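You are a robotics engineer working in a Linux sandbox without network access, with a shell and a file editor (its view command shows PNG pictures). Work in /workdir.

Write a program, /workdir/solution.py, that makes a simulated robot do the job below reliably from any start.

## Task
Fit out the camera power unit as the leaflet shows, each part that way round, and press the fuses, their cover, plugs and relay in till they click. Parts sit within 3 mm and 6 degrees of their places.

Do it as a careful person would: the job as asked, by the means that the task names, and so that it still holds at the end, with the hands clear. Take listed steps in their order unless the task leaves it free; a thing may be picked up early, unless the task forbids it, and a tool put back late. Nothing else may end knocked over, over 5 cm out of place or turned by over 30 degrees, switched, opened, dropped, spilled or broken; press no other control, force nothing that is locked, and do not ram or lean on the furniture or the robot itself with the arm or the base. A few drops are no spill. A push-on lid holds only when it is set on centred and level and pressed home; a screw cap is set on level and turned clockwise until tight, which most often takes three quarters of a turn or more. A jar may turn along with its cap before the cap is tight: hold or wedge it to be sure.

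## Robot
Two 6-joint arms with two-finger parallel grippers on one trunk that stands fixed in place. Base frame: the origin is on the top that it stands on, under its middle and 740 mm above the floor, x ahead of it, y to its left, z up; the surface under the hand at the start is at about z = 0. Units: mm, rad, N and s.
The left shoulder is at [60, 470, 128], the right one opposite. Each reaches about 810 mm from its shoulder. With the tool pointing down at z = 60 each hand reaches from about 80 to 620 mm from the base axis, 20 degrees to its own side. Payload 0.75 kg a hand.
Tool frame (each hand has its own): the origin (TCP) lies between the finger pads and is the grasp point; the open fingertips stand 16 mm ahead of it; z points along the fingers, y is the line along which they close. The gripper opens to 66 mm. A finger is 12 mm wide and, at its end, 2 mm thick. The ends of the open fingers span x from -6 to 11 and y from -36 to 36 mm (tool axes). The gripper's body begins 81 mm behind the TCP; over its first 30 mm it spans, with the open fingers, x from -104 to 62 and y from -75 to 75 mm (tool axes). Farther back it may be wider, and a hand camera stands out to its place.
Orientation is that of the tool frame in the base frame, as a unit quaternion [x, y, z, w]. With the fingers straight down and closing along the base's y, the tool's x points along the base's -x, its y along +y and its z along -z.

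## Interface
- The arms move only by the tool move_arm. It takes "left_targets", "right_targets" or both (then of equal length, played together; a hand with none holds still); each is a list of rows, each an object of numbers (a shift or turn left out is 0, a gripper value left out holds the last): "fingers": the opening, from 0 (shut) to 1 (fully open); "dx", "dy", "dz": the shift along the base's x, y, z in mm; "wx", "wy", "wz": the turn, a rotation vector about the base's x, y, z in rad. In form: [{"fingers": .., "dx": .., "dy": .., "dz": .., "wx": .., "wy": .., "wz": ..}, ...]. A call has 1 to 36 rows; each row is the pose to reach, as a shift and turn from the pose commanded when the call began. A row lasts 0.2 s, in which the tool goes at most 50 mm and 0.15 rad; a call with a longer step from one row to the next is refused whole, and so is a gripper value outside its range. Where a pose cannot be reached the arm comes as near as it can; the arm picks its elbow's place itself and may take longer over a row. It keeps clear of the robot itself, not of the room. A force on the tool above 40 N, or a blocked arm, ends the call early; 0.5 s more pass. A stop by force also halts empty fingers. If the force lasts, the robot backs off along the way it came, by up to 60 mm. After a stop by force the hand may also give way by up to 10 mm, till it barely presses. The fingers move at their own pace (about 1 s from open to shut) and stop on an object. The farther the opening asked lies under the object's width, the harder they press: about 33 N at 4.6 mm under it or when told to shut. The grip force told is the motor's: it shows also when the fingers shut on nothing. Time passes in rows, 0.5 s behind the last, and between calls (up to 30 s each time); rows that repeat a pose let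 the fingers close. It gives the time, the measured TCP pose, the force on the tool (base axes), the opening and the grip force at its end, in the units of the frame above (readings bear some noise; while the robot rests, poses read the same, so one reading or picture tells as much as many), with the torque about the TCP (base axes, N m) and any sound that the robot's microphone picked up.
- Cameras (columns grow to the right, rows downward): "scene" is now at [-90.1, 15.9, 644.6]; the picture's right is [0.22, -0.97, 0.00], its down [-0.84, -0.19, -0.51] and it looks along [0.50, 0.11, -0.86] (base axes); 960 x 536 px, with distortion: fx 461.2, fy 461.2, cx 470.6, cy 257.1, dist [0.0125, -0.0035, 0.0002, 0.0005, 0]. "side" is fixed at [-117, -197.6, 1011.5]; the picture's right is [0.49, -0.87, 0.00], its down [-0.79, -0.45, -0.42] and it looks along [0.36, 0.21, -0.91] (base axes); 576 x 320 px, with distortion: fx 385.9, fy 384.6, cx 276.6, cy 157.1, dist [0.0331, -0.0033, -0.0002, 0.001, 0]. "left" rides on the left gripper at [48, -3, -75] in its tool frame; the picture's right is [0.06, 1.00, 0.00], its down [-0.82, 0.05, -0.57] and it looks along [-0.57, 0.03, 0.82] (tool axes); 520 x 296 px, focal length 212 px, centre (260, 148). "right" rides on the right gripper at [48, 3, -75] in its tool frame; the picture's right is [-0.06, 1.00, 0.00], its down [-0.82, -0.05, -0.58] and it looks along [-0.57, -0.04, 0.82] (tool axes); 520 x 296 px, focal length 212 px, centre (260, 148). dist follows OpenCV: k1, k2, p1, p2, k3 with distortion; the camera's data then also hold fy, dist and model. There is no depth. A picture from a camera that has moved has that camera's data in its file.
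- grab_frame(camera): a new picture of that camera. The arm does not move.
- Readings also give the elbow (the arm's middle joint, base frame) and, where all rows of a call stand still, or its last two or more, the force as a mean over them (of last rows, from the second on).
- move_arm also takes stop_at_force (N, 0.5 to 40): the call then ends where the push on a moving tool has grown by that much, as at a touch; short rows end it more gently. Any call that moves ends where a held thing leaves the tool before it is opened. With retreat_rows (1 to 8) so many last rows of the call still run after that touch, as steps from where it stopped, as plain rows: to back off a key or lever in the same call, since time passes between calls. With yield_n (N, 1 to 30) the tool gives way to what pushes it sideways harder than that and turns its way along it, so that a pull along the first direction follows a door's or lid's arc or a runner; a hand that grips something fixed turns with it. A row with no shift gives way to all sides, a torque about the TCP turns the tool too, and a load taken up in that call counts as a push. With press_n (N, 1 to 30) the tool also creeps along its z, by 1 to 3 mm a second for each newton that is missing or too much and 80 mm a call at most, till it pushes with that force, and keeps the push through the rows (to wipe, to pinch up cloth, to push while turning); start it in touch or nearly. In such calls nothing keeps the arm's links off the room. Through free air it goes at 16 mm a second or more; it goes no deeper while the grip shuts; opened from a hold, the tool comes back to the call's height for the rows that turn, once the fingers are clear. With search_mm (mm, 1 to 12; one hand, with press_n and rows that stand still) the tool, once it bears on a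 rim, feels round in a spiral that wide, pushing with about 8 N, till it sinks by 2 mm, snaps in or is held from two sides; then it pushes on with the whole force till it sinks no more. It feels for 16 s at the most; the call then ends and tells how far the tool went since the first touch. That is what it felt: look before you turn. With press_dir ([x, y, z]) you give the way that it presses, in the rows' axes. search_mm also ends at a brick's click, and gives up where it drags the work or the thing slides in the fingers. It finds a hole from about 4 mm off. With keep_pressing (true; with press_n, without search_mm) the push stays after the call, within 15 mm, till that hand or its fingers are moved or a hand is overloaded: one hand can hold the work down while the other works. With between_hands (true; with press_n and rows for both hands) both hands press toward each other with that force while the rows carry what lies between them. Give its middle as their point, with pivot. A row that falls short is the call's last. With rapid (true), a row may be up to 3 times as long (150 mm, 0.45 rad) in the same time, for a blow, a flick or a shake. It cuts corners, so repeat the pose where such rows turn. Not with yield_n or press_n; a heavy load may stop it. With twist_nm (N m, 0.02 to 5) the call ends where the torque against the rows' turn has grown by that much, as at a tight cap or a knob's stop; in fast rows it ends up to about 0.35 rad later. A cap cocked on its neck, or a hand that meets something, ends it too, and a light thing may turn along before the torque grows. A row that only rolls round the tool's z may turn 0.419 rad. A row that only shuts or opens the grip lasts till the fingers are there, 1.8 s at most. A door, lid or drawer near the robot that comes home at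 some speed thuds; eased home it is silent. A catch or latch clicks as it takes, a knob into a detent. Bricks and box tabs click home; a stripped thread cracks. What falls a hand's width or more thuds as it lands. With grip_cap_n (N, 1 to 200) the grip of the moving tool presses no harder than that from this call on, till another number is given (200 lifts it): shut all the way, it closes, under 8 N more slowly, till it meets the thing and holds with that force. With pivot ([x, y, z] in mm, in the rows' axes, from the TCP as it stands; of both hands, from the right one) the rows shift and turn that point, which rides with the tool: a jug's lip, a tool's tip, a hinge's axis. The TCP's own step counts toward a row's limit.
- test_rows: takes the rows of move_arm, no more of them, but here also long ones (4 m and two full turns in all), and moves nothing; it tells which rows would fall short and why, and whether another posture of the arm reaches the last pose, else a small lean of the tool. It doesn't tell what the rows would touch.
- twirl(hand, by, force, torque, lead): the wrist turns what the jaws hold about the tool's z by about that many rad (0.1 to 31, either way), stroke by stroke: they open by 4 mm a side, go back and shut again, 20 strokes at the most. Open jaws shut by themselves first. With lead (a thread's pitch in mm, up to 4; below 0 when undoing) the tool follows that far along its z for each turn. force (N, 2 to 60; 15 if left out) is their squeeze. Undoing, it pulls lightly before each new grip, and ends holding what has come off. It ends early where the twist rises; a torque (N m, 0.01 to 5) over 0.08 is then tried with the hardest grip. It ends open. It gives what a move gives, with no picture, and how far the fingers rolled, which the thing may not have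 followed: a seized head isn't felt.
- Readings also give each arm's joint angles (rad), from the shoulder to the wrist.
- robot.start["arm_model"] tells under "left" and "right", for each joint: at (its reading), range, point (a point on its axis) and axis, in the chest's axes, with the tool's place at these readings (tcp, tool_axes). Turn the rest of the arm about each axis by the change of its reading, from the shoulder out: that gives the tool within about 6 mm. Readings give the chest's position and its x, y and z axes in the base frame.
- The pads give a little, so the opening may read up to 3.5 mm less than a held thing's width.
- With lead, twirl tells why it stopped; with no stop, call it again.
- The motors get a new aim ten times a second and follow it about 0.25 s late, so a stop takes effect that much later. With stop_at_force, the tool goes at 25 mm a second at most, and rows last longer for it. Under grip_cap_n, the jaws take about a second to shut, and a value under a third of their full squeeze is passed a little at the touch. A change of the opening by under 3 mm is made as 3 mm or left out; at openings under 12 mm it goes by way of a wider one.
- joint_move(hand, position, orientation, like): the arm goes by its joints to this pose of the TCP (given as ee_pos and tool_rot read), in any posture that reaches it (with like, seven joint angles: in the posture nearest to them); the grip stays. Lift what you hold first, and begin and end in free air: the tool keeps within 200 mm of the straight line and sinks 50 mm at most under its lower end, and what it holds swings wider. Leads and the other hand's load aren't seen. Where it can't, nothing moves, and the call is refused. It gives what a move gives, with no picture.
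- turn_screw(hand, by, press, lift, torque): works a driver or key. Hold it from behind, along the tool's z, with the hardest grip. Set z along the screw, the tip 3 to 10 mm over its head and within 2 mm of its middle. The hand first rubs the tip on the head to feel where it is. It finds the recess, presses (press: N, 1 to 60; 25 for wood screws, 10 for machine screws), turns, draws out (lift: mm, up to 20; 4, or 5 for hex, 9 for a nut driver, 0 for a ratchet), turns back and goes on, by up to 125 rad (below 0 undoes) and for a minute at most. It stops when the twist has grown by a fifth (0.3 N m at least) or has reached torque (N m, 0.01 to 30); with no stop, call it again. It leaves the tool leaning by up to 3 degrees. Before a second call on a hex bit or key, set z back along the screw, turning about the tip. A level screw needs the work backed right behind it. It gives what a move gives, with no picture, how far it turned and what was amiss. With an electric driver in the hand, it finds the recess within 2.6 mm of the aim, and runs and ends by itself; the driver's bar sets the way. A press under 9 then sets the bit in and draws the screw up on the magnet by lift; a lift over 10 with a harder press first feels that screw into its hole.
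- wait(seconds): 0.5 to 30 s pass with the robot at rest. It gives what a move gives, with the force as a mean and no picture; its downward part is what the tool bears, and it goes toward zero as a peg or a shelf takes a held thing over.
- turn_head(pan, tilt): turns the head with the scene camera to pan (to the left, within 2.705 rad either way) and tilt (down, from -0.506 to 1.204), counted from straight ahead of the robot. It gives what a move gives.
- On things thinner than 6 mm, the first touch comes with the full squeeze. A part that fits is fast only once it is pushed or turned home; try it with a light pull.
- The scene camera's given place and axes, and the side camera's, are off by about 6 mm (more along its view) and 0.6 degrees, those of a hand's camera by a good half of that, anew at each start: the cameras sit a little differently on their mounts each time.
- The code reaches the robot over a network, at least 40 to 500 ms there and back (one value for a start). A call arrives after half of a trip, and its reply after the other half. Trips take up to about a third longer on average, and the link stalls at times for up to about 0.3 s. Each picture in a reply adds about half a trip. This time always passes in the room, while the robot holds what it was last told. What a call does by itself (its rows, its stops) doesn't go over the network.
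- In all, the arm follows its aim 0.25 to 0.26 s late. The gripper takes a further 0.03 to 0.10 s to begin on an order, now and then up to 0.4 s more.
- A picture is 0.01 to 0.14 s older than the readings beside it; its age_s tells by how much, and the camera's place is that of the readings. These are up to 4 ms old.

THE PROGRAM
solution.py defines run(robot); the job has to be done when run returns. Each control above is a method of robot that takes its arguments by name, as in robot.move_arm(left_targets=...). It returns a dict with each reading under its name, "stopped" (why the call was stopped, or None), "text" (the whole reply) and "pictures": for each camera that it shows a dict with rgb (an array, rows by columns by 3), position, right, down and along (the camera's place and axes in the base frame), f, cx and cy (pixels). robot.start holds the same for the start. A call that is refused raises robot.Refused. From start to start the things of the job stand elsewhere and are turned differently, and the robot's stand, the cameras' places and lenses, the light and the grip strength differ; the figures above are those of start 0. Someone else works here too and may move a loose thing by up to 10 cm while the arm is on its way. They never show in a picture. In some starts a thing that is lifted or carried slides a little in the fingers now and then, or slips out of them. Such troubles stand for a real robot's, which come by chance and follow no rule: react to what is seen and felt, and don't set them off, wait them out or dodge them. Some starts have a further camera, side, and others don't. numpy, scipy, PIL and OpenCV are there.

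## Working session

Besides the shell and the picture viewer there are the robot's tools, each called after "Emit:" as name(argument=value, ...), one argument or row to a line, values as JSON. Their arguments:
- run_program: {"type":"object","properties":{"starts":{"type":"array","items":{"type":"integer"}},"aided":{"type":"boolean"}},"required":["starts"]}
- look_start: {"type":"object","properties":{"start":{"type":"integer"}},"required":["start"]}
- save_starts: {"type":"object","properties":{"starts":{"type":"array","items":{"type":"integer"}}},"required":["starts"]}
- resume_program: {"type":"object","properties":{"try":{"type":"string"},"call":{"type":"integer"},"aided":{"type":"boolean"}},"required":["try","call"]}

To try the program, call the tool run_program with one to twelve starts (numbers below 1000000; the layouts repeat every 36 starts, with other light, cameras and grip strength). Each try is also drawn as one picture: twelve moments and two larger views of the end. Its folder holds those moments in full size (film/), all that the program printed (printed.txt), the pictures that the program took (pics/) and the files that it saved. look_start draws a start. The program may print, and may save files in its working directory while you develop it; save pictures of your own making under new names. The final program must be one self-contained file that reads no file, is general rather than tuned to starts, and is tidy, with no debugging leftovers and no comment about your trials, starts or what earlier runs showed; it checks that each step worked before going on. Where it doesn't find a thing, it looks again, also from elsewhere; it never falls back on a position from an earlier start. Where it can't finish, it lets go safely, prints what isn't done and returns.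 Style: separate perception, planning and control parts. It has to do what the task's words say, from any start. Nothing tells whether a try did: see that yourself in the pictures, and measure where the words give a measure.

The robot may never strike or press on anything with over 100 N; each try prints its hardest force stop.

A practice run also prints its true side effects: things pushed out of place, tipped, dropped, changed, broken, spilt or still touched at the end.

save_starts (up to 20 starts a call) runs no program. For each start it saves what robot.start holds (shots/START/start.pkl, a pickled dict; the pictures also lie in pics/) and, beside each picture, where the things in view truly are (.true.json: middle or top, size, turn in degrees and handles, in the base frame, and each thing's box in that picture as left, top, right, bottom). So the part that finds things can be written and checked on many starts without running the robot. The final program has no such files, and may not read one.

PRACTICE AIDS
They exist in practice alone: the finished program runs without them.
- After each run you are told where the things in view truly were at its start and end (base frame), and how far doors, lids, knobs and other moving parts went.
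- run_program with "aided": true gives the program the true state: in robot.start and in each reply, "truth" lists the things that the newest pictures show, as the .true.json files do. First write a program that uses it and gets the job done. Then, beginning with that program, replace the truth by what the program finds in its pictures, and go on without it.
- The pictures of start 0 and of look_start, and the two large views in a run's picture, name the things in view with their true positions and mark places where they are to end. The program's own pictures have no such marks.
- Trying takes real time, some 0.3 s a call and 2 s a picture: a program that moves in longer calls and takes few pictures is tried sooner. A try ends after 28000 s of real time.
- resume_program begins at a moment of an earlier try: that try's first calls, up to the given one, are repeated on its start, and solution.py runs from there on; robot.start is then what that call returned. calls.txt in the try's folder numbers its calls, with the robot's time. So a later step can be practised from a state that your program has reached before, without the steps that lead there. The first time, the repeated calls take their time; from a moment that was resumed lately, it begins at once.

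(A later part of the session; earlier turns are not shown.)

```bash
cd /workdir && cat src/40_vision.py src/42_hand.py src/44_parts.py
```

```text
# ======================================================================================
# Perception
# ======================================================================================

class Picture:
    """A picture without distortion, as brightness and two colour differences that are zero on the table."""

    def __init__(self, colours, focal, centre, pose, hidden=None):
        self.colours, self.focal, self.centre, self.pose = colours, focal, centre, pose
        self.hidden = np.zeros(colours.shape[:2], bool) if hidden is None else hidden

    @classmethod
    def develop(cls, shot):
        rgb, centre = np.asarray(shot["rgb"], "f4"), np.array([shot["cx"], shot["cy"]]) - 0.5
        if shot.get("dist") is not None:
            lens = np.array([[shot["f"], 0, centre[0]], [0, shot.get("fy", shot["f"]), centre[1]], [0, 0, 1]])
            pinhole = np.array([[shot["f"], 0, centre[0]], [0, shot["f"], centre[1]], [0, 0, 1]])
            rgb = cv2.undistort(rgb, lens, np.array(shot["dist"], float), None, pinhole)
        pixels = rgb[::3, ::3].reshape(-1, 3)
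        grey = (pixels.min(1) > 0.72 * pixels.max(1)) & (pixels.min(1) > 90) & (pixels.max(1) < 252)
        if grey.sum() > 200:
            pixels = pixels[grey]
            pixels = pixels[pixels.sum(1) >= np.median(pixels.sum(1))]
            tint = np.median(pixels / pixels.mean(1, keepdims=True), axis=0)
            rgb = np.minimum(rgb / tint, 255 / tint.max())
        axes = Rotation.from_matrix(np.c_[shot["right"], shot["down"], shot["along"]]).as_matrix()
        return cls((rgb @ OPPONENT.T).astype("f4"), shot["f"], centre, make_pose(shot["position"], axes))

    def project(self, points):
        """The pixels and depths of points."""
        local = (np.asarray(points, float) - self.pose[:3, 3]) @ self.pose[:3, :3]
        return local[..., :2] / np.maximum(local[..., 2:], 1) * self.focal + self.centre, local[..., 2]

    def rays(self, pixels):
        slopes = (np.asarray(pixels, float) - self.centre) / self.focal
        return slopes @ self.pose[:3, :2].T + self.pose[:3, 2]

    def point_at(self, pixels, height):
        """Where the rays of these pixels come down to a height."""
        rays = self.rays(pixels)
        return self.pose[:3, 3] + rays * (height - self.pose[2, 3]) / np.minimum(rays[..., 2:], -1e-3)

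    def shows(self, points, margin=3):
        pixels, depth = self.project(points)
        limit = np.array(self.hidden.shape[::-1]) - 1
        inside = (depth > 20) & np.all((pixels >= margin) & (pixels <= limit - margin), axis=-1)
        pixels = np.clip(np.round(pixels), 0, limit).astype(int)
        return inside & ~self.hidden[pixels[..., 1], pixels[..., 0]]

    def sample(self, pixels, image=None):
        image = self.colours if image is None else image
        if not len(pixels):
            return np.zeros(pixels.shape[:-1] + image.shape[2:])
        values = cv2.remap(image, pixels.reshape(len(pixels), -1, 2).astype("f4"), None, cv2.INTER_LINEAR,
                           borderMode=cv2.BORDER_REPLICATE)
        return values.reshape(pixels.shape[:-1] + image.shape[2:])

    def crop(self, pixel, half, zoom):
        """The square of 2 * half + 1 pixels round a pixel, after zooming; what is hidden looks like table."""
        offsets = np.arange(-half, half + 1) / zoom
        grid = pixel + np.stack(np.meshgrid(offsets, offsets), -1)
        source = cv2.GaussianBlur(self.colours, (0, 0), 0.45 / zoom) if zoom < 0.8 else self.colours
        colours = self.sample(grid, source)
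        hidden = self.sample(grid, np.pad(self.hidden[1:-1, 1:-1], 1, constant_values=True).astype("f4")) > 0.5
        if not hidden.all():
            colours[hidden] = np.percentile(colours[~hidden, 0], 60), 0, 0
        return Picture(colours, self.focal * zoom, (self.centre - pixel) * zoom + half, self.pose, hidden)

    def mask_of(self, things, margin=3):
        """The pixels that the things fill; a thing of few boxes goes by each box, any other by its bounds."""
        mask = np.zeros(self.hidden.shape, "u1")
        for thing in things:
            shape = thing.shape
            for bounds in np.stack([shape.low, shape.high], 1) if len(shape.low) < 7 else [shape.bounds]:
                pixels, depth = self.project(apply(thing.pose, corners_of(bounds)))
                if depth.min() > 5:
                    cv2.fillConvexPoly(mask, cv2.convexHull(np.round(pixels).astype("i4")), 1)
        return cv2.dilate(mask, np.ones((2 * margin + 1,) * 2)) > 0

    def without(self, things):
        """The same picture with these things hidden."""
        return Picture(self.colours, self.focal, self.centre, self.pose, self.hidden | self.mask_of(things))

    def render(self, shape, pose, pixels):
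        """The depths and colours that a thing on the table would give these pixels."""
        depth, hit, face = shape.cast(apply(inverse(pose), self.pose[:3, 3]), self.rays(pixels) @ pose[:3, :3])
        colours = shape.colours[hit] * (1 - shape.shade * (1 - abs(pose[2, face])))[:, None]
        colours[np.isinf(depth)] = OPPONENT @ TABLE
        return depth, colours

    def slopes(self, pose, points, normals):
        """How far the points' pixels go along the normals, for each part of a step of the thing's pose."""
        pixels, depth = self.project(points)
        sideways = np.c_[normals * self.focal, -np.sum(normals * (pixels - self.centre), 1)] / depth[:, None]
        sideways = sideways @ self.pose[:3, :3].T
        return np.c_[sideways, np.cross(points - pose[:3, 3], sideways)]


def match_looks(picture, shape, poses, reach, width=44):
    """Draws the thing at each pose and slides it by up to reach over the picture; gives (likeness, pose) for each."""
    pixel, depth = picture.project(np.mean([apply(pose, shape.centre) for pose in poses], axis=0))
    scale = picture.focal / max(depth, 50)
    zoom = min(2.0, width / (np.linalg.norm(shape.size) * scale))
    slide = int(reach * scale * zoom) + 2
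    view = picture.crop(pixel, width + slide, zoom)
    found = []
    for pose in poses:
        corners = view.project(apply(pose, shape.corners))[0]
        low = np.clip(corners.min(0) - 3, slide, 2 * width + slide - 4).astype(int)
        high = np.clip(corners.max(0) + 5, low + 4, 2 * width + slide + 1).astype(int)
        grid = np.stack(np.meshgrid(np.arange(low[0], high[0]), np.arange(low[1], high[1])), -1)
        depth, colours = view.render(shape, pose, grid.reshape(-1, 2))
        drawing = cv2.GaussianBlur(colours.reshape(grid.shape[:2] + (3,)).astype("f4"), (0, 0), 0.6 * max(1, zoom))
        outline = cv2.dilate(np.isfinite(depth).reshape(grid.shape[:2]).astype("f4"), np.ones((7, 7)))
        window = view.colours[low[1] - slide:high[1] + slide, low[0] - slide:high[0] + slide]
        scores = cv2.matchTemplate(window, drawing, cv2.TM_CCOEFF_NORMED, mask=outline)
        _, score, _, best = cv2.minMaxLoc(np.nan_to_num(scores, nan=-1, posinf=-1, neginf=-1))
        centre = apply(pose, shape.centre)
        pixel, depth = view.project(centre)
        ray = view.rays(pixel + best - slide)
        level = ray[2] < -0.35 * np.linalg.norm(ray)
        there = view.point_at(pixel + best - slide, centre[2]) if level else view.pose[:3, 3] + ray * depth
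        found.append((score, shift(*(there - centre)) @ pose))
    return found


@dataclass
class Edges:
    """Points of a thing's edges in one picture, the way across each, and the change of colour that way."""
    points: np.ndarray
    normals: np.ndarray
    tangents: np.ndarray
    contrasts: np.ndarray

    def only(self, chosen):
        return Edges(self.points[chosen], self.normals[chosen], self.tangents[chosen], self.contrasts[chosen])


def visible_edges(picture, shape, pose):
    """The edge points that the picture can show, with their pixels and what the drawing has across each."""
    points = apply(pose, shape.points)
    keep = np.flatnonzero(picture.shows(points))
    pixels, depth = picture.project(points[keep])
    tangents = picture.project(points[keep] + shape.tangents[keep] @ pose[:3, :3].T)[0] - pixels
    front = (picture.render(shape, pose, pixels)[0] > depth - 0.5) & (np.linalg.norm(tangents, axis=1) > 0.4)
    pixels, tangents = pixels[front], tangents[front]
    normals = unit(tangents[:, ::-1] * [1, -1])
    drawn = [picture.render(shape, pose, pixels + normals * gap) for gap in (-1.8, -0.25, 0.25, 1.8)]
    return Edges(shape.points[keep[front]], normals, tangents, drawn[2][1] - drawn[1][1]), pixels, *zip(*drawn)


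def lone(colours):
    """Where the drawing has a clear edge with no other close beside it."""
    before, contrast, after = np.linalg.norm(np.diff(colours, axis=0), axis=2)
    return (contrast > 9) & (np.maximum(before, after) < 0.35 * contrast)


def drawn_edges(picture, shape, pose):
    """The edges with the contrasts that the thing has on the table."""
    edges, _, _, colours = visible_edges(picture, shape, pose)
    return edges.only(lone(colours))


def edges_in_clutter(picture, shape, pose):
    """The edges with the contrasts that the thing has against what the picture shows behind it."""
    edges, pixels, depths, colours = visible_edges(picture, shape, pose)
    for depth, colour, gap in zip(depths, colours, (-3, -3, 3, 3)):
        colour[np.isinf(depth)] = picture.sample(pixels + edges.normals * gap)[np.isinf(depth)]
    edges.contrasts = colours[2] - colours[1]
    return edges.only(lone(colours))


def edges_as_seen(picture, shape, pose):
    """All edges, each with the contrast that the picture has there: glare and bare metal turn any other round."""
    edges, pixels, depths, colours = visible_edges(picture, shape, pose)
    for depth, colour in zip(depths, colours):
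        colour[np.isinf(depth)] = 300, 0, 0
    edges.contrasts = picture.sample(pixels + 1.2 * edges.normals) - picture.sample(pixels - 1.2 * edges.normals)
    return edges.only(lone(colours))


def find_edges(picture, pixels, edges, reach):
    """Looks across each expected edge: where the picture's own edge is, and how strong."""
    offsets = np.arange(-reach - 1.5, reach + 1.51, 0.5)
    across = offsets[:, None, None] * edges.normals[:, None, None]
    along = np.linspace(-0.9, 0.9, 5)[:, None] * edges.tangents[:, None, None]
    profile = np.einsum("noac,nc->no", picture.sample(pixels[:, None, None] + across + along), unit(edges.contrasts)) / 5
    rise = (profile[:, 4:] - profile[:, :-4] + profile[:, 3:-1] - profile[:, 1:-3]) / 3
    peaks = (rise[:, 1:-1] > rise[:, :-2]) & (rise[:, 1:-1] >= rise[:, 2:])
    enough = 0.5 * np.linalg.norm(edges.contrasts, axis=1, keepdims=True)
    scores = np.where(peaks, np.minimum(rise[:, 1:-1], enough) * np.exp(-1.4 * (offsets[3:-3] / reach) ** 2), -1)
    each, best = np.arange(len(pixels)), scores.argmax(1)
    before, peak, after = (rise[each, best + i] for i in range(3))
    offset = offsets[3:-3][best] + np.clip(0.25 * (before - after) / np.minimum(before - 2 * peak + after, -1e-6), -0.5, 0.5)
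    return pixels + edges.normals * offset[:, None], np.where(scores.max(1) > 0, peak, 0)


@dataclass
class Fit:
    pose: np.ndarray
    information: np.ndarray = field(default_factory=lambda: np.zeros((6, 6)))
    share: float = 0.0
    count: int = 0


def fit_edges(pictures, shape, pose, prior, reaches=(4, 3, 2, 2), expect=drawn_edges, anchor=None):
    """Moves the thing till its edges lie on those of the pictures; share tells how many of them then do."""
    start, fit = pose if anchor is None else anchor, Fit(pose)
    for reach in reaches:
        seen = []
        for picture in pictures:
            edges = expect(picture, shape, pose)
            if len(edges.points):
                seen.append((picture, edges, *find_edges(picture, picture.project(apply(pose, edges.points))[0], edges, reach)))
        if not seen:
            return Fit(pose)
        strength = np.concatenate([entry[3] for entry in seen])
        for _ in range(4):
            misses, slopes = [], []
            for picture, edges, pixels, _ in seen:
                points = apply(pose, edges.points)
                misses.append(np.sum((pixels - picture.project(points)[0]) * edges.normals, 1))
                slopes.append(picture.slopes(pose, points, edges.normals))
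            misses, slopes = np.concatenate(misses), np.vstack(slopes)
            weights = 4 * strength ** 2 / (strength ** 2 + 36) / (1 + (misses / (0.35 * reach)) ** 2) ** 2
            information = slopes.T @ (slopes * weights[:, None])
            pose = moved(pose, np.linalg.solve(information + prior,
                                               slopes.T @ (weights * misses) - prior @ step_between(start, pose)))
        agree = (abs(misses) < 0.8) & (strength > 3)
        fit = Fit(pose, information, float(agree.mean()), int(agree.sum()))
    return fit


def slide_edges(picture, shape, pose, reach, rolls=(0.0,)):
    """The pose after the slide and roll of the whole picture, by up to reach pixels, that suits the edges best."""
    edges = drawn_edges(picture, shape, pose)
    if len(edges.points) < 10:
        return pose
    pixels, depth = picture.project(apply(pose, edges.points))
    smooth, steps = cv2.GaussianBlur(picture.colours, (0, 0), 1.8), np.arange(-reach, reach + 1, 3.0)
    slides, enough = np.stack(np.meshgrid(steps, steps), -1).reshape(-1, 2), 0.3 * np.linalg.norm(edges.contrasts, axis=1) + 7
    options = []
    for roll in rolls:
        rolled = picture.centre + (pixels - picture.centre) @ turn(2, roll)[:2, :2].T
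        ahead, behind = (picture.sample((rolled + gap * edges.normals)[:, None] + slides, smooth) for gap in (2, -2))
        scores = np.tanh(np.einsum("nsc,nc->ns", ahead - behind, unit(edges.contrasts)) / enough[:, None]).sum(0)
        options.append((scores.max(), roll, *slides[scores.argmax()]))
    _, roll, right, down = max(options)
    step = shift(*np.multiply((right, down), np.median(depth) / picture.focal)) @ turn(2, roll)
    return picture.pose @ step @ inverse(picture.pose) @ pose



def edge_evidence(picture, shape, pose):
    """For each of the thing's edge points, how clearly the picture has an edge that runs that way there: -1 to 1."""
    edges = edges_as_seen(picture, shape, pose)
    along = unit(edges.tangents)[:, None]
    pixels = picture.project(apply(pose, edges.points))[0][:, None] + np.array([[-0.7], [0.0], [0.7]]) * edges.tangents[:, None]
    across, beside = (np.sum((picture.sample(pixels + 0.8 * way) - picture.sample(pixels - 0.8 * way)) ** 2, axis=2).mean(1)
                      for way in (edges.normals[:, None], along))
    return (across - beside) / (across + beside + 60)

FINGER_OUTLINE = np.array([[-18.0, 4.6, -30.0], [-1.4, -0.05, 15.0], [8.6, 0.2, 15.8], [15.3, 17.6, -20.0]])
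FINGER_BULK = (np.array([[-27.0, 7.0, -55.0], [18.0, 24.0, -36.0], [22.0, 5.0, -36.0], [20.0, 30.0, -55.0]]),
               np.array([[x, y, z] for x, z in ((23.0, -38.0), (30.0, -52.0), (-27.0, -55.0), (10.0, -70.0)) for y in (7, 36)]))


def both_fingers(points, gap):
    return [(points + [0, gap / 2, 0]) * [1, side, 1] for side in (-1, 1)]


def finger_edges(picture, gap, pose):
    points, tangents, sides = [], [], []
    for side, outline in zip((-1, 1), both_fingers(FINGER_OUTLINE, gap)):
        for start, end, shares in zip(outline, outline[1:], (np.linspace(0.1, 0.93, 14), np.linspace(0.25, 0.75, 6),
                                                              np.linspace(0.06, 0.9, 14))):
            points += [start + (end - start) * share for share in shares]
            tangents += [unit(end - start)] * len(shares)
            sides += [side] * len(shares)
    points = np.array(points)
    tangents = picture.project(apply(pose, points + tangents))[0] - picture.project(apply(pose, points))[0]
    normals = unit(tangents[:, ::-1] * [1, -1]) * np.array(sides)[:, None]
    return Edges(points, normals, tangents, np.tile([90.0, 0, 0], (len(points), 1)))


def find_mount(pictures, gap, read_mount):
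    """Where the camera sits on the tool, from the open fingers, which stand still while all else blurs away."""
    still = Picture(np.mean([picture.colours for picture in pictures], axis=0), pictures[0].focal, pictures[0].centre, read_mount)
    steps = np.mgrid[-14:15, -10:11, -12:13:3].reshape(3, -1).T @ read_mount[:3, :3].T
    edges = finger_edges(still, gap, np.eye(4))
    pixels = still.project(edges.points + steps[:, None])[0]
    rise = still.sample(pixels + 3 * edges.normals)[..., 0] - still.sample(pixels - 3 * edges.normals)[..., 0]
    start = shift(*steps[np.tanh(rise / 25).sum(1).argmax()])
    fit = fit_edges([still], gap, start, belief(6, 0.006), (8, 5, 3, 3), expect=finger_edges)
    return inverse(fit.pose) @ read_mount if fit.share > 0.6 else read_mount


def finger_mask(picture, mount, gap):
    mask = np.zeros(picture.hidden.shape, "u1")
    own = Picture(picture.colours, picture.focal, picture.centre, mount)
    for piece in (np.r_[FINGER_OUTLINE, FINGER_BULK[0]], FINGER_BULK[1]):
        for points in both_fingers(piece, gap):
            cv2.fillConvexPoly(mask, cv2.convexHull(np.round(own.project(points)[0]).astype("i4")), 1)
    return cv2.dilate(mask, np.ones((5, 5))) > 0


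def solve_errors(kinematics, sightings, chassis):
    """The arm's errors and the chassis' pose that explain (joints, chassis from the camera, its spread) best."""
    def misses(unknown):
        errors, place = kinematics.USUAL_ERRORS + unknown[3:] * kinematics.ERROR_SIZES, place_of(unknown)
        return np.array([weigh @ step_between(place, kinematics.true_pose(q, errors) @ kinematics.mount @ seen)
                         for q, seen, weigh in sightings])

    def place_of(unknown):
        return moved(chassis, np.r_[unknown[:2] * 12, 0, 0, 0, unknown[2] * 0.03])

    def robust(unknown):
        each = misses(unknown)
        sizes = np.sum(each ** 2, axis=1, keepdims=True) + 1e-9
        return np.r_[(each * np.sqrt(20 * np.log1p(sizes / 20) / sizes)).ravel(), unknown]

    start = np.r_[np.zeros(3), (kinematics.errors - kinematics.USUAL_ERRORS) / kinematics.ERROR_SIZES]
    start = least_squares(lambda unknown: np.r_[misses(unknown).ravel(), unknown], start, method="lm", max_nfev=80).x
    best = least_squares(robust, start, method="lm", max_nfev=160).x
    return kinematics.USUAL_ERRORS + best[3:] * kinematics.ERROR_SIZES, place_of(best), np.linalg.norm(misses(best), axis=1)


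def sighting(picture, fit):
    """The chassis from the camera, and the weights of a miss: the fit's own spread and that of the arm."""
    lever = np.eye(6)
    lever[:3, 3:] = -skew(fit.pose[:3, 3] - picture.pose[:3, 3])
    spread = 3 * np.linalg.inv(fit.information + belief(30, 0.2)) + lever @ np.linalg.inv(belief(0.3, 0.0015)) @ lever.T
    return inverse(picture.pose) @ fit.pose, np.linalg.cholesky(np.linalg.inv(spread)).T


def calibrate(kinematics, shots, gap, chassis, covering):
    """Finds the camera's mount and the arm's errors from (joints, picture) pairs; gives the chassis' pose or None."""
    kinematics.mount = find_mount([picture for _, picture in shots], gap, kinematics.read_mount)
    kept = []
    for reach, rolls in ((42, np.linspace(-0.12, 0.12, 9)), (9, (0.0,)), (0, (0.0,))):
        sightings = []
        for q, picture in shots:
            picture.pose = kinematics.true_pose(q) @ kinematics.mount
            picture.hidden = finger_mask(picture, kinematics.mount, gap) | picture.mask_of(covering, 3 + reach // 6)
            start = slide_edges(picture, CHASSIS, chassis, reach, rolls)
            fit = fit_edges([picture], CHASSIS, start, belief(15, 0.08), (9, 6, 4, 3, 2, 2) if reach > 9 else (4, 3, 2, 2))
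            if fit.share > 0.6 and fit.count > 80:
                sightings.append((q, *sighting(picture, fit)))
        if not sightings:
            return None
        kinematics.errors, chassis, misses = solve_errors(kinematics, sightings, chassis)
        kept = misses[misses < 6]
        trace("calibration", reach, misses.round(1))  #dev
        if len(kept) == len(shots):
            break
    return chassis if len(kept) >= max(3, 0.65 * len(shots)) else None



def resting_poses(kind, degrees, every_way):
    """Poses over the origin in which a part may rest, so many degrees apart: every way up, or in the likeliest way."""
    ends = [(end, 360 // kind.ways_round) for end in (np.eye(4), DOWN)]
    sides = [(turn(1, np.pi / 2) @ turn(2, way * np.pi / 2), 360) for way in range(4 // kind.ways_round)]
    ways = sides + ends if every_way and not kind.thin else sides[:1] if kind.small else ends[:1]
    return [resting(kind.shape, turn(2, yaw * DEG) @ way) for way, span in ways for yaw in range(0, span, degrees)]


def lowest_point(shape, pose):
    return apply(pose, shape.corners)[:, 2].min()


def crossing(pictures, points):
    """Where the cameras' lines of sight to these points come closest to each other."""
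    normal, wanted = np.eye(3) * 1e-3, np.mean(points, axis=0) * 1e-3
    for picture, point in zip(pictures, points):
        ray = unit(point - picture.pose[:3, 3])
        normal, wanted = normal + np.eye(3) - np.outer(ray, ray), wanted + point - ray * (ray @ point)
    return np.linalg.solve(normal, wanted)


def likeness(picture, shape, pose):
    """How well the fine detail round a thing agrees with its drawing, from -1 to 1."""
    pixel, depth = picture.project(apply(pose, shape.centre))
    span = np.linalg.norm(shape.size) * picture.focal / max(depth, 50)
    zoom = min(2.0, 110 / span)
    view = picture.crop(pixel, int(0.6 * span * zoom) + 6, zoom)
    size = len(view.hidden)
    depth, drawing = view.render(shape, pose, np.indices((size, size))[::-1].reshape(2, -1).T)
    mask = (cv2.dilate(np.isfinite(depth).reshape(size, size).astype("u1"), np.ones((7, 7))) > 0)
    mask &= cv2.dilate(view.hidden.astype("u1"), np.ones((5, 5))) == 0
    drawing = cv2.GaussianBlur(drawing.reshape(size, size, 3).astype("f4"), (0, 0), 0.6 * max(1, zoom))
    seen, drawn = (np.tanh((image - cv2.GaussianBlur(image, (0, 0), 3.5))[mask] / 14).ravel() for image in (view.colours, drawing))
    return float(seen @ drawn / (np.linalg.norm(seen) * np.linalg.norm(drawn) + 1e-6))


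def recognise(pictures, part):
    """Finds a part near where it is thought to be, in pictures from several sides.

    Gives its likeness, its lead over the best pose that would be fitted another way round, and the fit.
    """
    kind, shape, every_way = part.kind, part.shape, part.kind.small or part.tumbled
    place = shift(*part.centre[:2], max(0.0, lowest_point(shape, part.pose)))
    guesses = [place @ guess for guess in resting_poses(kind, 15 if kind.small else 8, every_way)]
    matches = list(zip(*(match_looks(picture, shape, guesses, 26 if part.tumbled else 16) for picture in pictures)))
    starts = []
    for match in sorted(matches, key=lambda match: -sum(score for score, _ in match)):
        centres = [apply(pose, shape.centre) for _, pose in match]
        pose = shift(*(crossing(pictures, centres) - centres[0])) @ match[0][1]
        if all(np.linalg.norm(step_between(other, pose)[3:]) > 0.5 for other in starts):
            starts.append(pose)
        if len(starts) == (8 if part.tumbled else 4):
            break

    def judge(start):
        fit = fit_edges(pictures, shape, start, belief(5, [0.12, 0.12, 0.2] if every_way else [0.01, 0.01, 0.1]), (5, 4, 3, 2, 2))
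        sunk = max(0.0, -3 - lowest_point(shape, fit.pose))
        return np.mean([likeness(picture, shape, fit.pose) for picture in pictures]) - 0.04 * sunk, fit

    options = [judge(start) for start in starts]
    best, body = max(options, key=lambda option: option[0])[1].pose, shift(*(shape.low[0] + shape.high[0]) / 2)
    options.append(judge(best @ body @ turn(int(abs(best[2, :3]).argmax()), np.pi) @ inverse(body)))
    score, fit = max(options, key=lambda option: option[0])
    alike = [fit.pose @ turn(2, 2 * np.pi * way / kind.ways_round) for way in range(kind.ways_round)]
    rivals = [other for other, rival in options if min(np.linalg.norm(step_between(pose, rival.pose)[3:]) for pose in alike) > 0.5]
    return score, score - max(rivals, default=0.0), fit


def fit_closely(picture, shape, pose, shifts, turns, axes=np.eye(3)):
    """A fit of a part in front of other things, near a pose whose body is known to these deviations."""
    prior = held_at(belief(shifts, turns, axes), pose[:3, :3] @ (shape.low[0] + shape.high[0]) / 2)
    fit = fit_edges([picture], shape, pose, prior, (5, 4, 3, 2), edges_in_clutter)
    return fit_edges([picture], shape, fit.pose, prior, (2, 2), edges_as_seen, pose)


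def evidence(picture, shape, pose):
    """How clearly the picture has the thing's edges at this pose, from -1 to 1."""
    each = edge_evidence(picture, shape, pose)
    return float(each.sum() / (len(each) + 5))


def clearness(picture, shape, pose):
    return evidence(picture, shape, pose) + likeness(picture, shape, pose)


def fit_rocked(picture, shape, seat, upright):
    """The pose of a fuse that stands loose in its slot: the upright one, unless a leaning one shows more clearly."""
    starts = [shift(z=4.6) @ seat @ turn(0, roll * DEG) @ turn(1, pitch * DEG)
              for roll in (-14, 0, 14) for pitch in ((-14, 0, 14) if roll else (-26, -14, 14, 26))]
    poses = [upright] + [fit_closely(picture, shape, start, [1, 1, 1], 0.06).pose for start in starts]
    return max(poses, key=lambda pose: clearness(picture, shape, pose) - 0.08 * (pose is not upright))


def fit_held(picture, tool, shape, held, doubt, slides):
    """How clearly a held part shows, and where: it lies flat on the pads, and may have made any of these slides."""
    def attempt(slide, doubt, swing):
        start = shift(*slide) @ tool @ inverse(held)
        pose = fit_closely(picture, shape, start, [doubt, 0.4, doubt], [0.01, swing, 0.01], tool[:3, :3]).pose
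        drift = np.linalg.norm(apply(pose, shape.centre) - apply(start, shape.centre))
        return evidence(picture, shape, pose) - 0.1 * max(0.0, drift - 1.5), pose

    still = attempt(np.zeros(3), doubt, 0.02)
    if still[0] >= 0.4:
        return still
    slid = max((attempt(slide, 1.0, 0.05) for slide in slides), key=lambda fit: fit[0])
    return slid if slid[0] > still[0] + 0.18 else still
```

```bash
cd /workdir && cat src/46_survey.py src/48_scene.py
```

```text
CELL = 2.0
GROUND = np.stack(np.meshgrid(np.arange(-70, 760, CELL), np.arange(-640, 700, CELL), 3.0, indexing="ij"), -1)[:, :, 0]
INSIDE = (np.indices((5, 5, 5)).reshape(3, -1).T + 0.7) / 5.4


def blurred(image, millimetres):
    image = np.asarray(image, "f4")
    if millimetres < 16:
        return cv2.GaussianBlur(image, (0, 0), millimetres / CELL)
    small = cv2.resize(image, None, fx=0.25, fy=0.25, interpolation=cv2.INTER_AREA)
    return cv2.resize(cv2.GaussianBlur(small, (0, 0), millimetres / CELL / 4), image.shape[1::-1])


def grown(mask, millimetres):
    """A mask widened, or with a negative width narrowed."""
    disc = cv2.getStructuringElement(cv2.MORPH_ELLIPSE, (2 * round(abs(millimetres) / CELL) + 1,) * 2)
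    return (cv2.dilate if millimetres > 0 else cv2.erode)(mask.astype("u1"), disc) > 0


def patches(mask, least_area):
    """The connected pieces of a mask, the largest first."""
    _, labels, stats, _ = cv2.connectedComponentsWithStats(mask.astype("u1"))
    areas = stats[1:, cv2.CC_STAT_AREA] * CELL ** 2
    return [labels == label + 1 for label in np.argsort(-areas) if areas[label] >= least_area]


def hull(mask):
    return cv2.fillConvexPoly(np.zeros(mask.shape, "u1"), cv2.convexHull(cv2.findNonZero(mask.astype("u1"))), 1) > 0


def tones(colours):
    """Colours as the logarithm of brightness and two chromas that don't change with the light."""
    bright = np.maximum(colours[..., :1], 0) + 3
    return np.concatenate([np.log(bright), colours[..., 1:] / bright], -1)


class Overview:
    """A picture spread out over the table, each cell with its tone relative to the bare table round it."""

    def __init__(self, picture):
        self.picture, self.pixels = picture, picture.project(GROUND)[0]
        self.seen = picture.shows(GROUND, 10)
        tone = tones(blurred(picture.sample(self.pixels), 1.2))
        smooth = blurred(tone, 2.0)
        near = self.seen & (abs(GROUND[..., 0] - 250) < 250) & (abs(GROUND[..., 1]) < 420)
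        grey = near & (np.linalg.norm(smooth[..., 1:], axis=2) < 0.25)
        table = np.median(smooth[grey], axis=0) if grey.any() else np.zeros(3)
        grain = blurred(abs(tone[..., 0] - blurred(tone[..., 0], 4.0)), 3.0)
        even = self.seen & (grain < 0.012 + 2.5 * np.median(grain[grey if grey.any() else ...]))
        for step in range(6):
            self.bare = (even if step else even & near) & np.all(abs(smooth - table) < (0.25, 0.06, 0.06), axis=2)
            self.bare = grown(grown(self.bare, -4), 4)
            weight = self.bare[..., None]
            table = np.dstack([(blurred(smooth[..., i] * self.bare, width) + 1e-3 * np.broadcast_to(table, tone.shape)[..., i])
                               / (blurred(weight, width) + 1e-3) for i, width in enumerate((30, 120, 120))])
        self.tone = tone - table

    def covered(self, things, margin=3):
        """The cells that these things stand on or hide."""
        return self.picture.sample(self.pixels, self.picture.mask_of(things, margin).astype("f4")) > 0.5

    def filled(self, shape, pose):
        """The share of a thing's place where something other than the bare table shows."""
        points = apply(pose, shape.low[0] + (shape.high[0] - shape.low[0]) * INSIDE)
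        cells = (self.picture.point_at(self.picture.project(points)[0], GROUND[0, 0, 2]) - GROUND[0, 0])[:, 1::-1] / CELL
        return 1 - self.picture.sample(cells, self.bare.astype("f4")).mean()

    def coloured(self, colour, spread=0.22):
        """How much each cell has of a colour, about 1 at the most; a grey goes by darkness alone."""
        wanted = tones(OPPONENT @ colour)
        strength, chroma = np.linalg.norm(wanted[1:]), np.linalg.norm(self.tone[..., 1:], axis=2)
        dark = np.clip(-self.tone[..., 0] / 0.7, 0, 1) * self.seen
        if strength < 0.1:
            return dark ** 2 * (chroma < 0.12)
        off = np.arccos(np.clip(self.tone[..., 1:] @ wanted[1:] / (strength * chroma + 1e-6), -1, 1))
        amount = np.exp(-0.5 * (off / spread) ** 2) * np.minimum(chroma / strength, strength / (chroma + 1e-6)) * self.seen
        return amount if strength > 0.4 else amount * np.minimum(2 * dark, 1)

    def seeds(self, kind, allowed, count):
        """The places that stand out most by the colour of a kind of part, long stripes aside."""
        size = kind.shape.high[kind.marker] - kind.shape.low[kind.marker]
        amount, length = blurred(self.coloured(kind.colour), 2.0), int((1.3 * size.max() + 25) / CELL)
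        amount -= np.maximum(*(cv2.morphologyEx(amount, cv2.MORPH_OPEN, np.ones(line)) for line in ((1, length), (length, 1))))
        score = blurred(amount * allowed, np.median(size) / 3.5)
        cells = np.argwhere((score > 0.025) & (score >= cv2.dilate(score, np.ones((int(0.6 * size.max() / CELL) * 2 + 1,) * 2))))
        cells = sorted(map(tuple, cells), key=lambda cell: -score[cell])[:count]
        return [self.picture.point_at(self.pixels[cell], size.min() / 2 if kind.small else kind.shape.centre[2]) for cell in cells]


def colour_match(picture, kind, pose):
    """How well the colour of what lies at this pose suits the kind, from 0 to 1."""
    low, high = kind.shape.low[kind.marker], kind.shape.high[kind.marker]
    pixels = picture.project(apply(pose, low + (high - low) * INSIDE))[0]
    drawn = picture.render(kind.shape, pose, pixels)[1]
    wanted = tones(OPPONENT @ kind.colour)[1:]
    own = np.linalg.norm(tones(drawn)[:, 1:] - wanted, axis=1) < 0.15
    if not own.any():
        return 0.3
    seen, strength = np.median(tones(picture.sample(pixels[own]))[:, 1:], axis=0), np.linalg.norm(wanted)
    along = seen @ unit(wanted)
    misses = (along - 0.7 * strength) / (0.25 * strength + 0.08), np.linalg.norm(seen - along * unit(wanted)) / (0.2 * along + 0.06)
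    return float(np.exp(-0.5 * np.sum(np.square(misses))))


def spot_part(overview, kind, seed, anchor, every_way):
    """The score and pose of a part of this kind that has its anchor point about at the seed."""
    poses = [shift(*(seed - apply(pose, anchor))[:2]) @ pose for pose in resting_poses(kind, 20 if kind.small else 8, every_way)]
    for reach in (7,) if kind.small else (45, 15):
        matches = match_looks(overview.picture, kind.shape, poses, reach)
        score, pose = max(((score * overview.filled(kind.shape, pose) ** 0.5, pose) for score, pose in matches),
                          key=lambda match: match[0])
        poses = [moved(pose, [0, 0, 0, 0, 0, yaw * DEG]) for yaw in range(-9, 10, 3)]
    return score * colour_match(overview.picture, kind, pose) ** 0.4, pose


def spot_parts(overview, parts, allowed, fresh):
    """Where parts of one kind seem to be, as (score, pose); a large one that has tumbled is also sought among fresh cells."""
    kind, tumbled = parts[0].kind, any(part.tumbled for part in parts)
    marker = (kind.shape.low[kind.marker] + kind.shape.high[kind.marker]) / 2
    seeds = [(seed, marker) for seed in overview.seeds(kind, allowed, 3 + len(parts))]
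    if tumbled and not kind.small:
        pieces = patches(grown(grown(fresh & allowed & ~overview.bare, 8), -8), 700)[:4]
        seeds += [(overview.picture.point_at(overview.pixels[piece].mean(0), 20), kind.shape.centre) for piece in pieces]
    return [spot_part(overview, kind, seed, anchor, tumbled) for seed, anchor in seeds]


def find_parts(overview, parts, allowed, fresh, missed, least):
    """A pose for as many of the parts as show. The big ones go first, as they bear patches in the small ones' colours.

    A place where a closer look has missed a kind, given as (kind, point), counts for less.
    """
    found = {}
    for small in (False, True):
        options = []
        for kind in dict.fromkeys(part.kind for part in parts if part.kind.small == small):
            for score, pose in spot_parts(overview, [part for part in parts if part.kind is kind], allowed, fresh):
                thing = Thing(kind.shape, pose)
                score -= 0.25 * sum(other is kind and np.linalg.norm((thing.centre - point)[:2]) < 18 for other, point in missed)
                options.append((score, kind, thing))
        for score, kind, thing in sorted(options, key=lambda option: -option[0]):
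            part = next((part for part in parts if part.kind is kind and part not in found), None)
            apart = [other.shape.distances(apply(inverse(other.pose), [thing.centre]))[0] > 4 for other in found.values()]
            if part is not None and score > least and all(apart):
                found[part] = thing
                thing.score = score  #dev
        allowed = allowed & ~overview.covered(found.values(), 2)
    trace("  spotted", *["%s %d (%d %d)" % (p.kind.name[:4], 100 * t.score, *t.centre[:2]) for p, t in found.items()])  #dev
    return {part: thing.pose for part, thing in found.items()}


LEVEL = belief([8, 8, 0.05], [1e-4, 1e-4, 0.1])


def find_flat(picture, shape, places, degrees, reach):
    """The pose of a thing that stands level near one of the places, or None."""
    options = [option for place in places for option in
               match_looks(picture, shape, [shift(*place[:2]) @ turn(2, yaw * DEG) for yaw in degrees], reach)]
    score, pose = max(options, key=lambda option: option[0], default=(0.0, None))
    return fit_edges([picture], shape, pose, LEVEL, (5, 4, 3, 2, 2)).pose if score > 0.45 else None


def find_chassis(overview):
    boards = patches(grown(overview.coloured(BOARD_GREEN, 0.3) > 0.3, 4), 6000)
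    return find_flat(overview.picture, CHASSIS, [GROUND[board].mean(0) for board in boards[:2]], range(0, 360, 6), 75)


def camera_step(picture, seen, true):
    """How far a fixed camera is off its given place, from a picture that shows the chassis at `seen`."""
    prior = held_at(belief(6, 0.008), picture.pose[:3, 3] - true[:3, 3])
    return true @ inverse(fit_edges([picture], CHASSIS, seen, prior, (3, 2, 2, 2), anchor=true).pose)


def find_boards(overview):
    """The fuse stand, if it is in sight, and the other wooden boards with what they carry."""
    wood = grown(grown(overview.coloured(WOOD, 0.16) > 0.5, -2), 2) & (GROUND[..., 0] < 520) & (GROUND[..., 1] < 400)
    boards = [hull(grown(grown(board, -10), 10)) for board in patches(grown(grown(wood, 16), -16), 6000)]
    stand = find_flat(overview.picture, STAND, [GROUND[board].mean(0) for board in boards], range(-12, 13, 4), 25)
    things = [] if stand is None else [Thing(STAND, stand, 2.0)]
    for board in boards:
        middle, size, degrees = cv2.minAreaRect(overview.picture.point_at(overview.pixels[board], 8.0)[:, :2].astype("f4"))
        if stand is None or np.linalg.norm(middle - stand[:2, 3]) > 70:
            shape = Shape(box(0, 0, *size, 0, 8, WOOD) + box(0, 0, size[0] - 22, size[1] - 22, 8, 32, WOOD))
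            things.append(Thing(shape, shift(*middle) @ turn(2, degrees * DEG), 2.0))
    return things


def find_leaflet(picture):
    pose = shift(520, 130)
    for reach, width, span in ((220, 70, 0), (30, 130, 9), (10, 200, 3)):
        poses = [pose @ turn(2, yaw * DEG) @ LEAFLET_LEAN for yaw in np.unique(np.linspace(-span, span, 7))]
        score, leaning = max(match_looks(picture, LEAFLET, poses, reach, width), key=lambda match: match[0])
        pose = leaning @ inverse(LEAFLET_LEAN)
    return [Thing(LEAFLET, leaning, 6.0)] if score > 0.4 else []


def find_wall(overview):
    """The wall on the left, where the grey top ends in a warm colour."""
    rows = abs(GROUND[:, 0, 0] - 400) < 200
    warm = (np.median(overview.tone[rows, :, 2], axis=0) > 0.08) & (GROUND[0, :, 1] > 480)
    return [Thing(Shape(box(300, 50, 1500, 100, 0, 900, WOOD)), shift(0, GROUND[0, warm.argmax(), 1]), 8.0)] if warm.any() else []


def find_clutter(overview, known):
    """All else on the table, in strips: what reaches to the far rim stands tall and leans away, the rest lies low."""
    other = grown(grown(overview.seen & ~overview.bare & ~overview.covered(known, 5), -7), 7)
    things = []
    for patch in patches(grown(grown(other, 14), -14), 900):
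        boxes, tall = [], patch[-5].any()
        for column in range(0, patch.shape[1], 10):
            near, far = (pick(GROUND[patch[:, column:column + 10].any(1), 0, 0], default=None) for pick in (min, max))
            if near is not None:
                y = GROUND[0, column, 1] + 4.5 * CELL
                boxes += box((near + far) / 2, y, far - near + CELL, 10 * CELL, 0, 90 if tall else 55, BLACK)
                boxes += box(near + 120, y, 120, 10 * CELL, 90, 270, BLACK) * bool(tall)
        things.append(Thing(Shape(boxes, 50), np.eye(4), 4.0))
    return things


class Scene:
    """What is known of the table."""

    def __init__(self):
        self.parts, self.chassis, self.fixtures = parts_in_order(), Thing(CHASSIS), fixtures()
        self.cover = next(part for part in self.parts if part.kind.name == "fuse cover")
        self.scenery, self.clutter, self.missed = [], [], []
        self.camera_step, self.picture, self.last_overview, self.first_tones = np.eye(4), None, None, None

    def things(self, skip=()):
        everything = self.fixtures + [self.chassis] + self.scenery + self.parts + self.clutter
        return [thing for thing in everything if thing.pose is not None and thing not in skip]

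    def seated(self):
        return [part for part in self.parts if part.seated]

    def within_reach(self):
        """The seated parts, but for the fuses once their cover is on."""
        return [part for part in self.seated() if not (self.cover.seated and part.kind.thin)]

    def stand(self):
        return [thing for thing in self.scenery if thing.shape is STAND]

    def place_chassis(self, pose):
        for part in self.seated():
            part.pose = pose @ inverse(self.chassis.pose) @ part.pose
        self.chassis.pose = pose

    def anchor(self, chassis):
        """Sets the head's camera right by the chassis' true pose, and reads its last picture again."""
        self.camera_step = camera_step(self.picture, self.chassis.pose, chassis)
        self.chassis.pose, self.first_tones = chassis, None
        self.update(self.picture)

    def overview(self, picture):
        """The picture spread over the table, without the robot's post and feet but with vivid things in front of them."""
        chroma = np.linalg.norm(picture.colours[..., 1:], axis=2)
        vivid = cv2.dilate((chroma > 25 + 0.4 * picture.colours[..., 0]).astype("u1"), np.ones((5, 5))) > 0
        hidden = picture.hidden | (picture.mask_of(self.fixtures) & ~vivid)
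        return Overview(Picture(picture.colours, picture.focal, picture.centre, picture.pose, hidden))

    def open_cells(self, overview, skip=()):
        """The cells where a loose part may show."""
        known = [thing for thing in self.things(skip) if thing not in self.fixtures + self.clutter + self.stand()]
        return ~overview.covered(known, 1) & (GROUND[..., 1] > -430) & (GROUND[..., 0] < 640)

    def update(self, picture):
        """Takes in a picture from the head."""
        picture.pose = self.camera_step @ picture.pose
        self.picture = picture
        self.last_overview = overview = self.overview(picture)
        keep("survey", picture)  #dev
        self._follow_chassis(overview)
        self.scenery = find_boards(overview) + find_leaflet(picture) + find_wall(overview)
        self.first_tones = overview.tone if self.first_tones is None else self.first_tones
        changed = grown(np.linalg.norm(blurred(overview.tone - self.first_tones, 3.0), axis=2) > 0.15, 6)
        loose = [part for part in self.parts if not part.seated]
        allowed = self.open_cells(overview, loose) | (changed & self.open_cells(overview, loose + [self.chassis]))
        found = find_parts(overview, loose, allowed, changed, self.missed, 0.3)
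        for part in loose:
            part.pose, part.doubt = found.get(part), 2.0
        self.note_clutter()

    def note_clutter(self):
        self.clutter = find_clutter(self.last_overview, self.things(self.clutter))

    def seek(self, part, picture):
        """Looks for a part in a picture from the hand."""
        overview = self.overview(picture)
        allowed = self.open_cells(overview, [self.chassis])
        part.pose = find_parts(overview, [part], allowed, allowed, self.missed, 0.5 if part.kind.small else 0.42).get(part)

    def _follow_chassis(self, overview):
        if self.chassis.pose is not None:
            fit = fit_edges([overview.picture.without(self.seated())], CHASSIS, self.chassis.pose, LEVEL, (3, 2, 2))
            trace("  chassis from the head", fit.share, fit.count, step_between(self.chassis.pose, fit.pose) * D)  #dev
            if fit.share > 0.6:
                return self.place_chassis(fit.pose)
        found = find_chassis(overview)
        if found is not None:
            self.place_chassis(found)

    def sight_chassis(self, picture):
        """Measures the chassis in a picture from the hand; False if it doesn't show where it was thought to be."""
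        picture = picture.without([part for part in self.parts if part.pose is not None])
        fit = fit_edges([picture], CHASSIS, self.chassis.pose, belief(4, 0.01), (6, 4, 3, 2, 2))
        if fit.share < 0.6:
            fit = fit_edges([picture], CHASSIS, slide_edges(picture, CHASSIS, self.chassis.pose, 30), belief(6, 0.03), (8, 6, 4, 3, 2, 2))
        trace("    chassis", fit.share, fit.count, step_between(self.chassis.pose, fit.pose) * D)  #dev
        if fit.share < 0.6 or fit.count < 12:
            return False
        self.place_chassis(fit.pose)
        return True

    def sight_neighbours(self, pictures, part):
        """Measures the stand and the chassis anew where the part lies close to them."""
        others = [other for other in self.parts if other.pose is not None]
        for thing in self.stand() + [self.chassis]:
            if thing.shape.distances(apply(inverse(thing.pose), [part.centre]))[0] < part.shape.size.max() / 2 + 30:
                fit = fit_edges([picture.without(others) for picture in pictures], thing.shape, thing.pose, belief(3, 0.01),
                                (7, 5, 3, 2, 2))
                trace("    neighbour", fit.share, fit.count, step_between(thing.pose, fit.pose) * D)  #dev
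                if fit.share > 0.6 and thing is self.chassis:
                    self.place_chassis(fit.pose)
                elif fit.share > 0.6:
                    thing.pose, thing.doubt = fit.pose, 0.0
```

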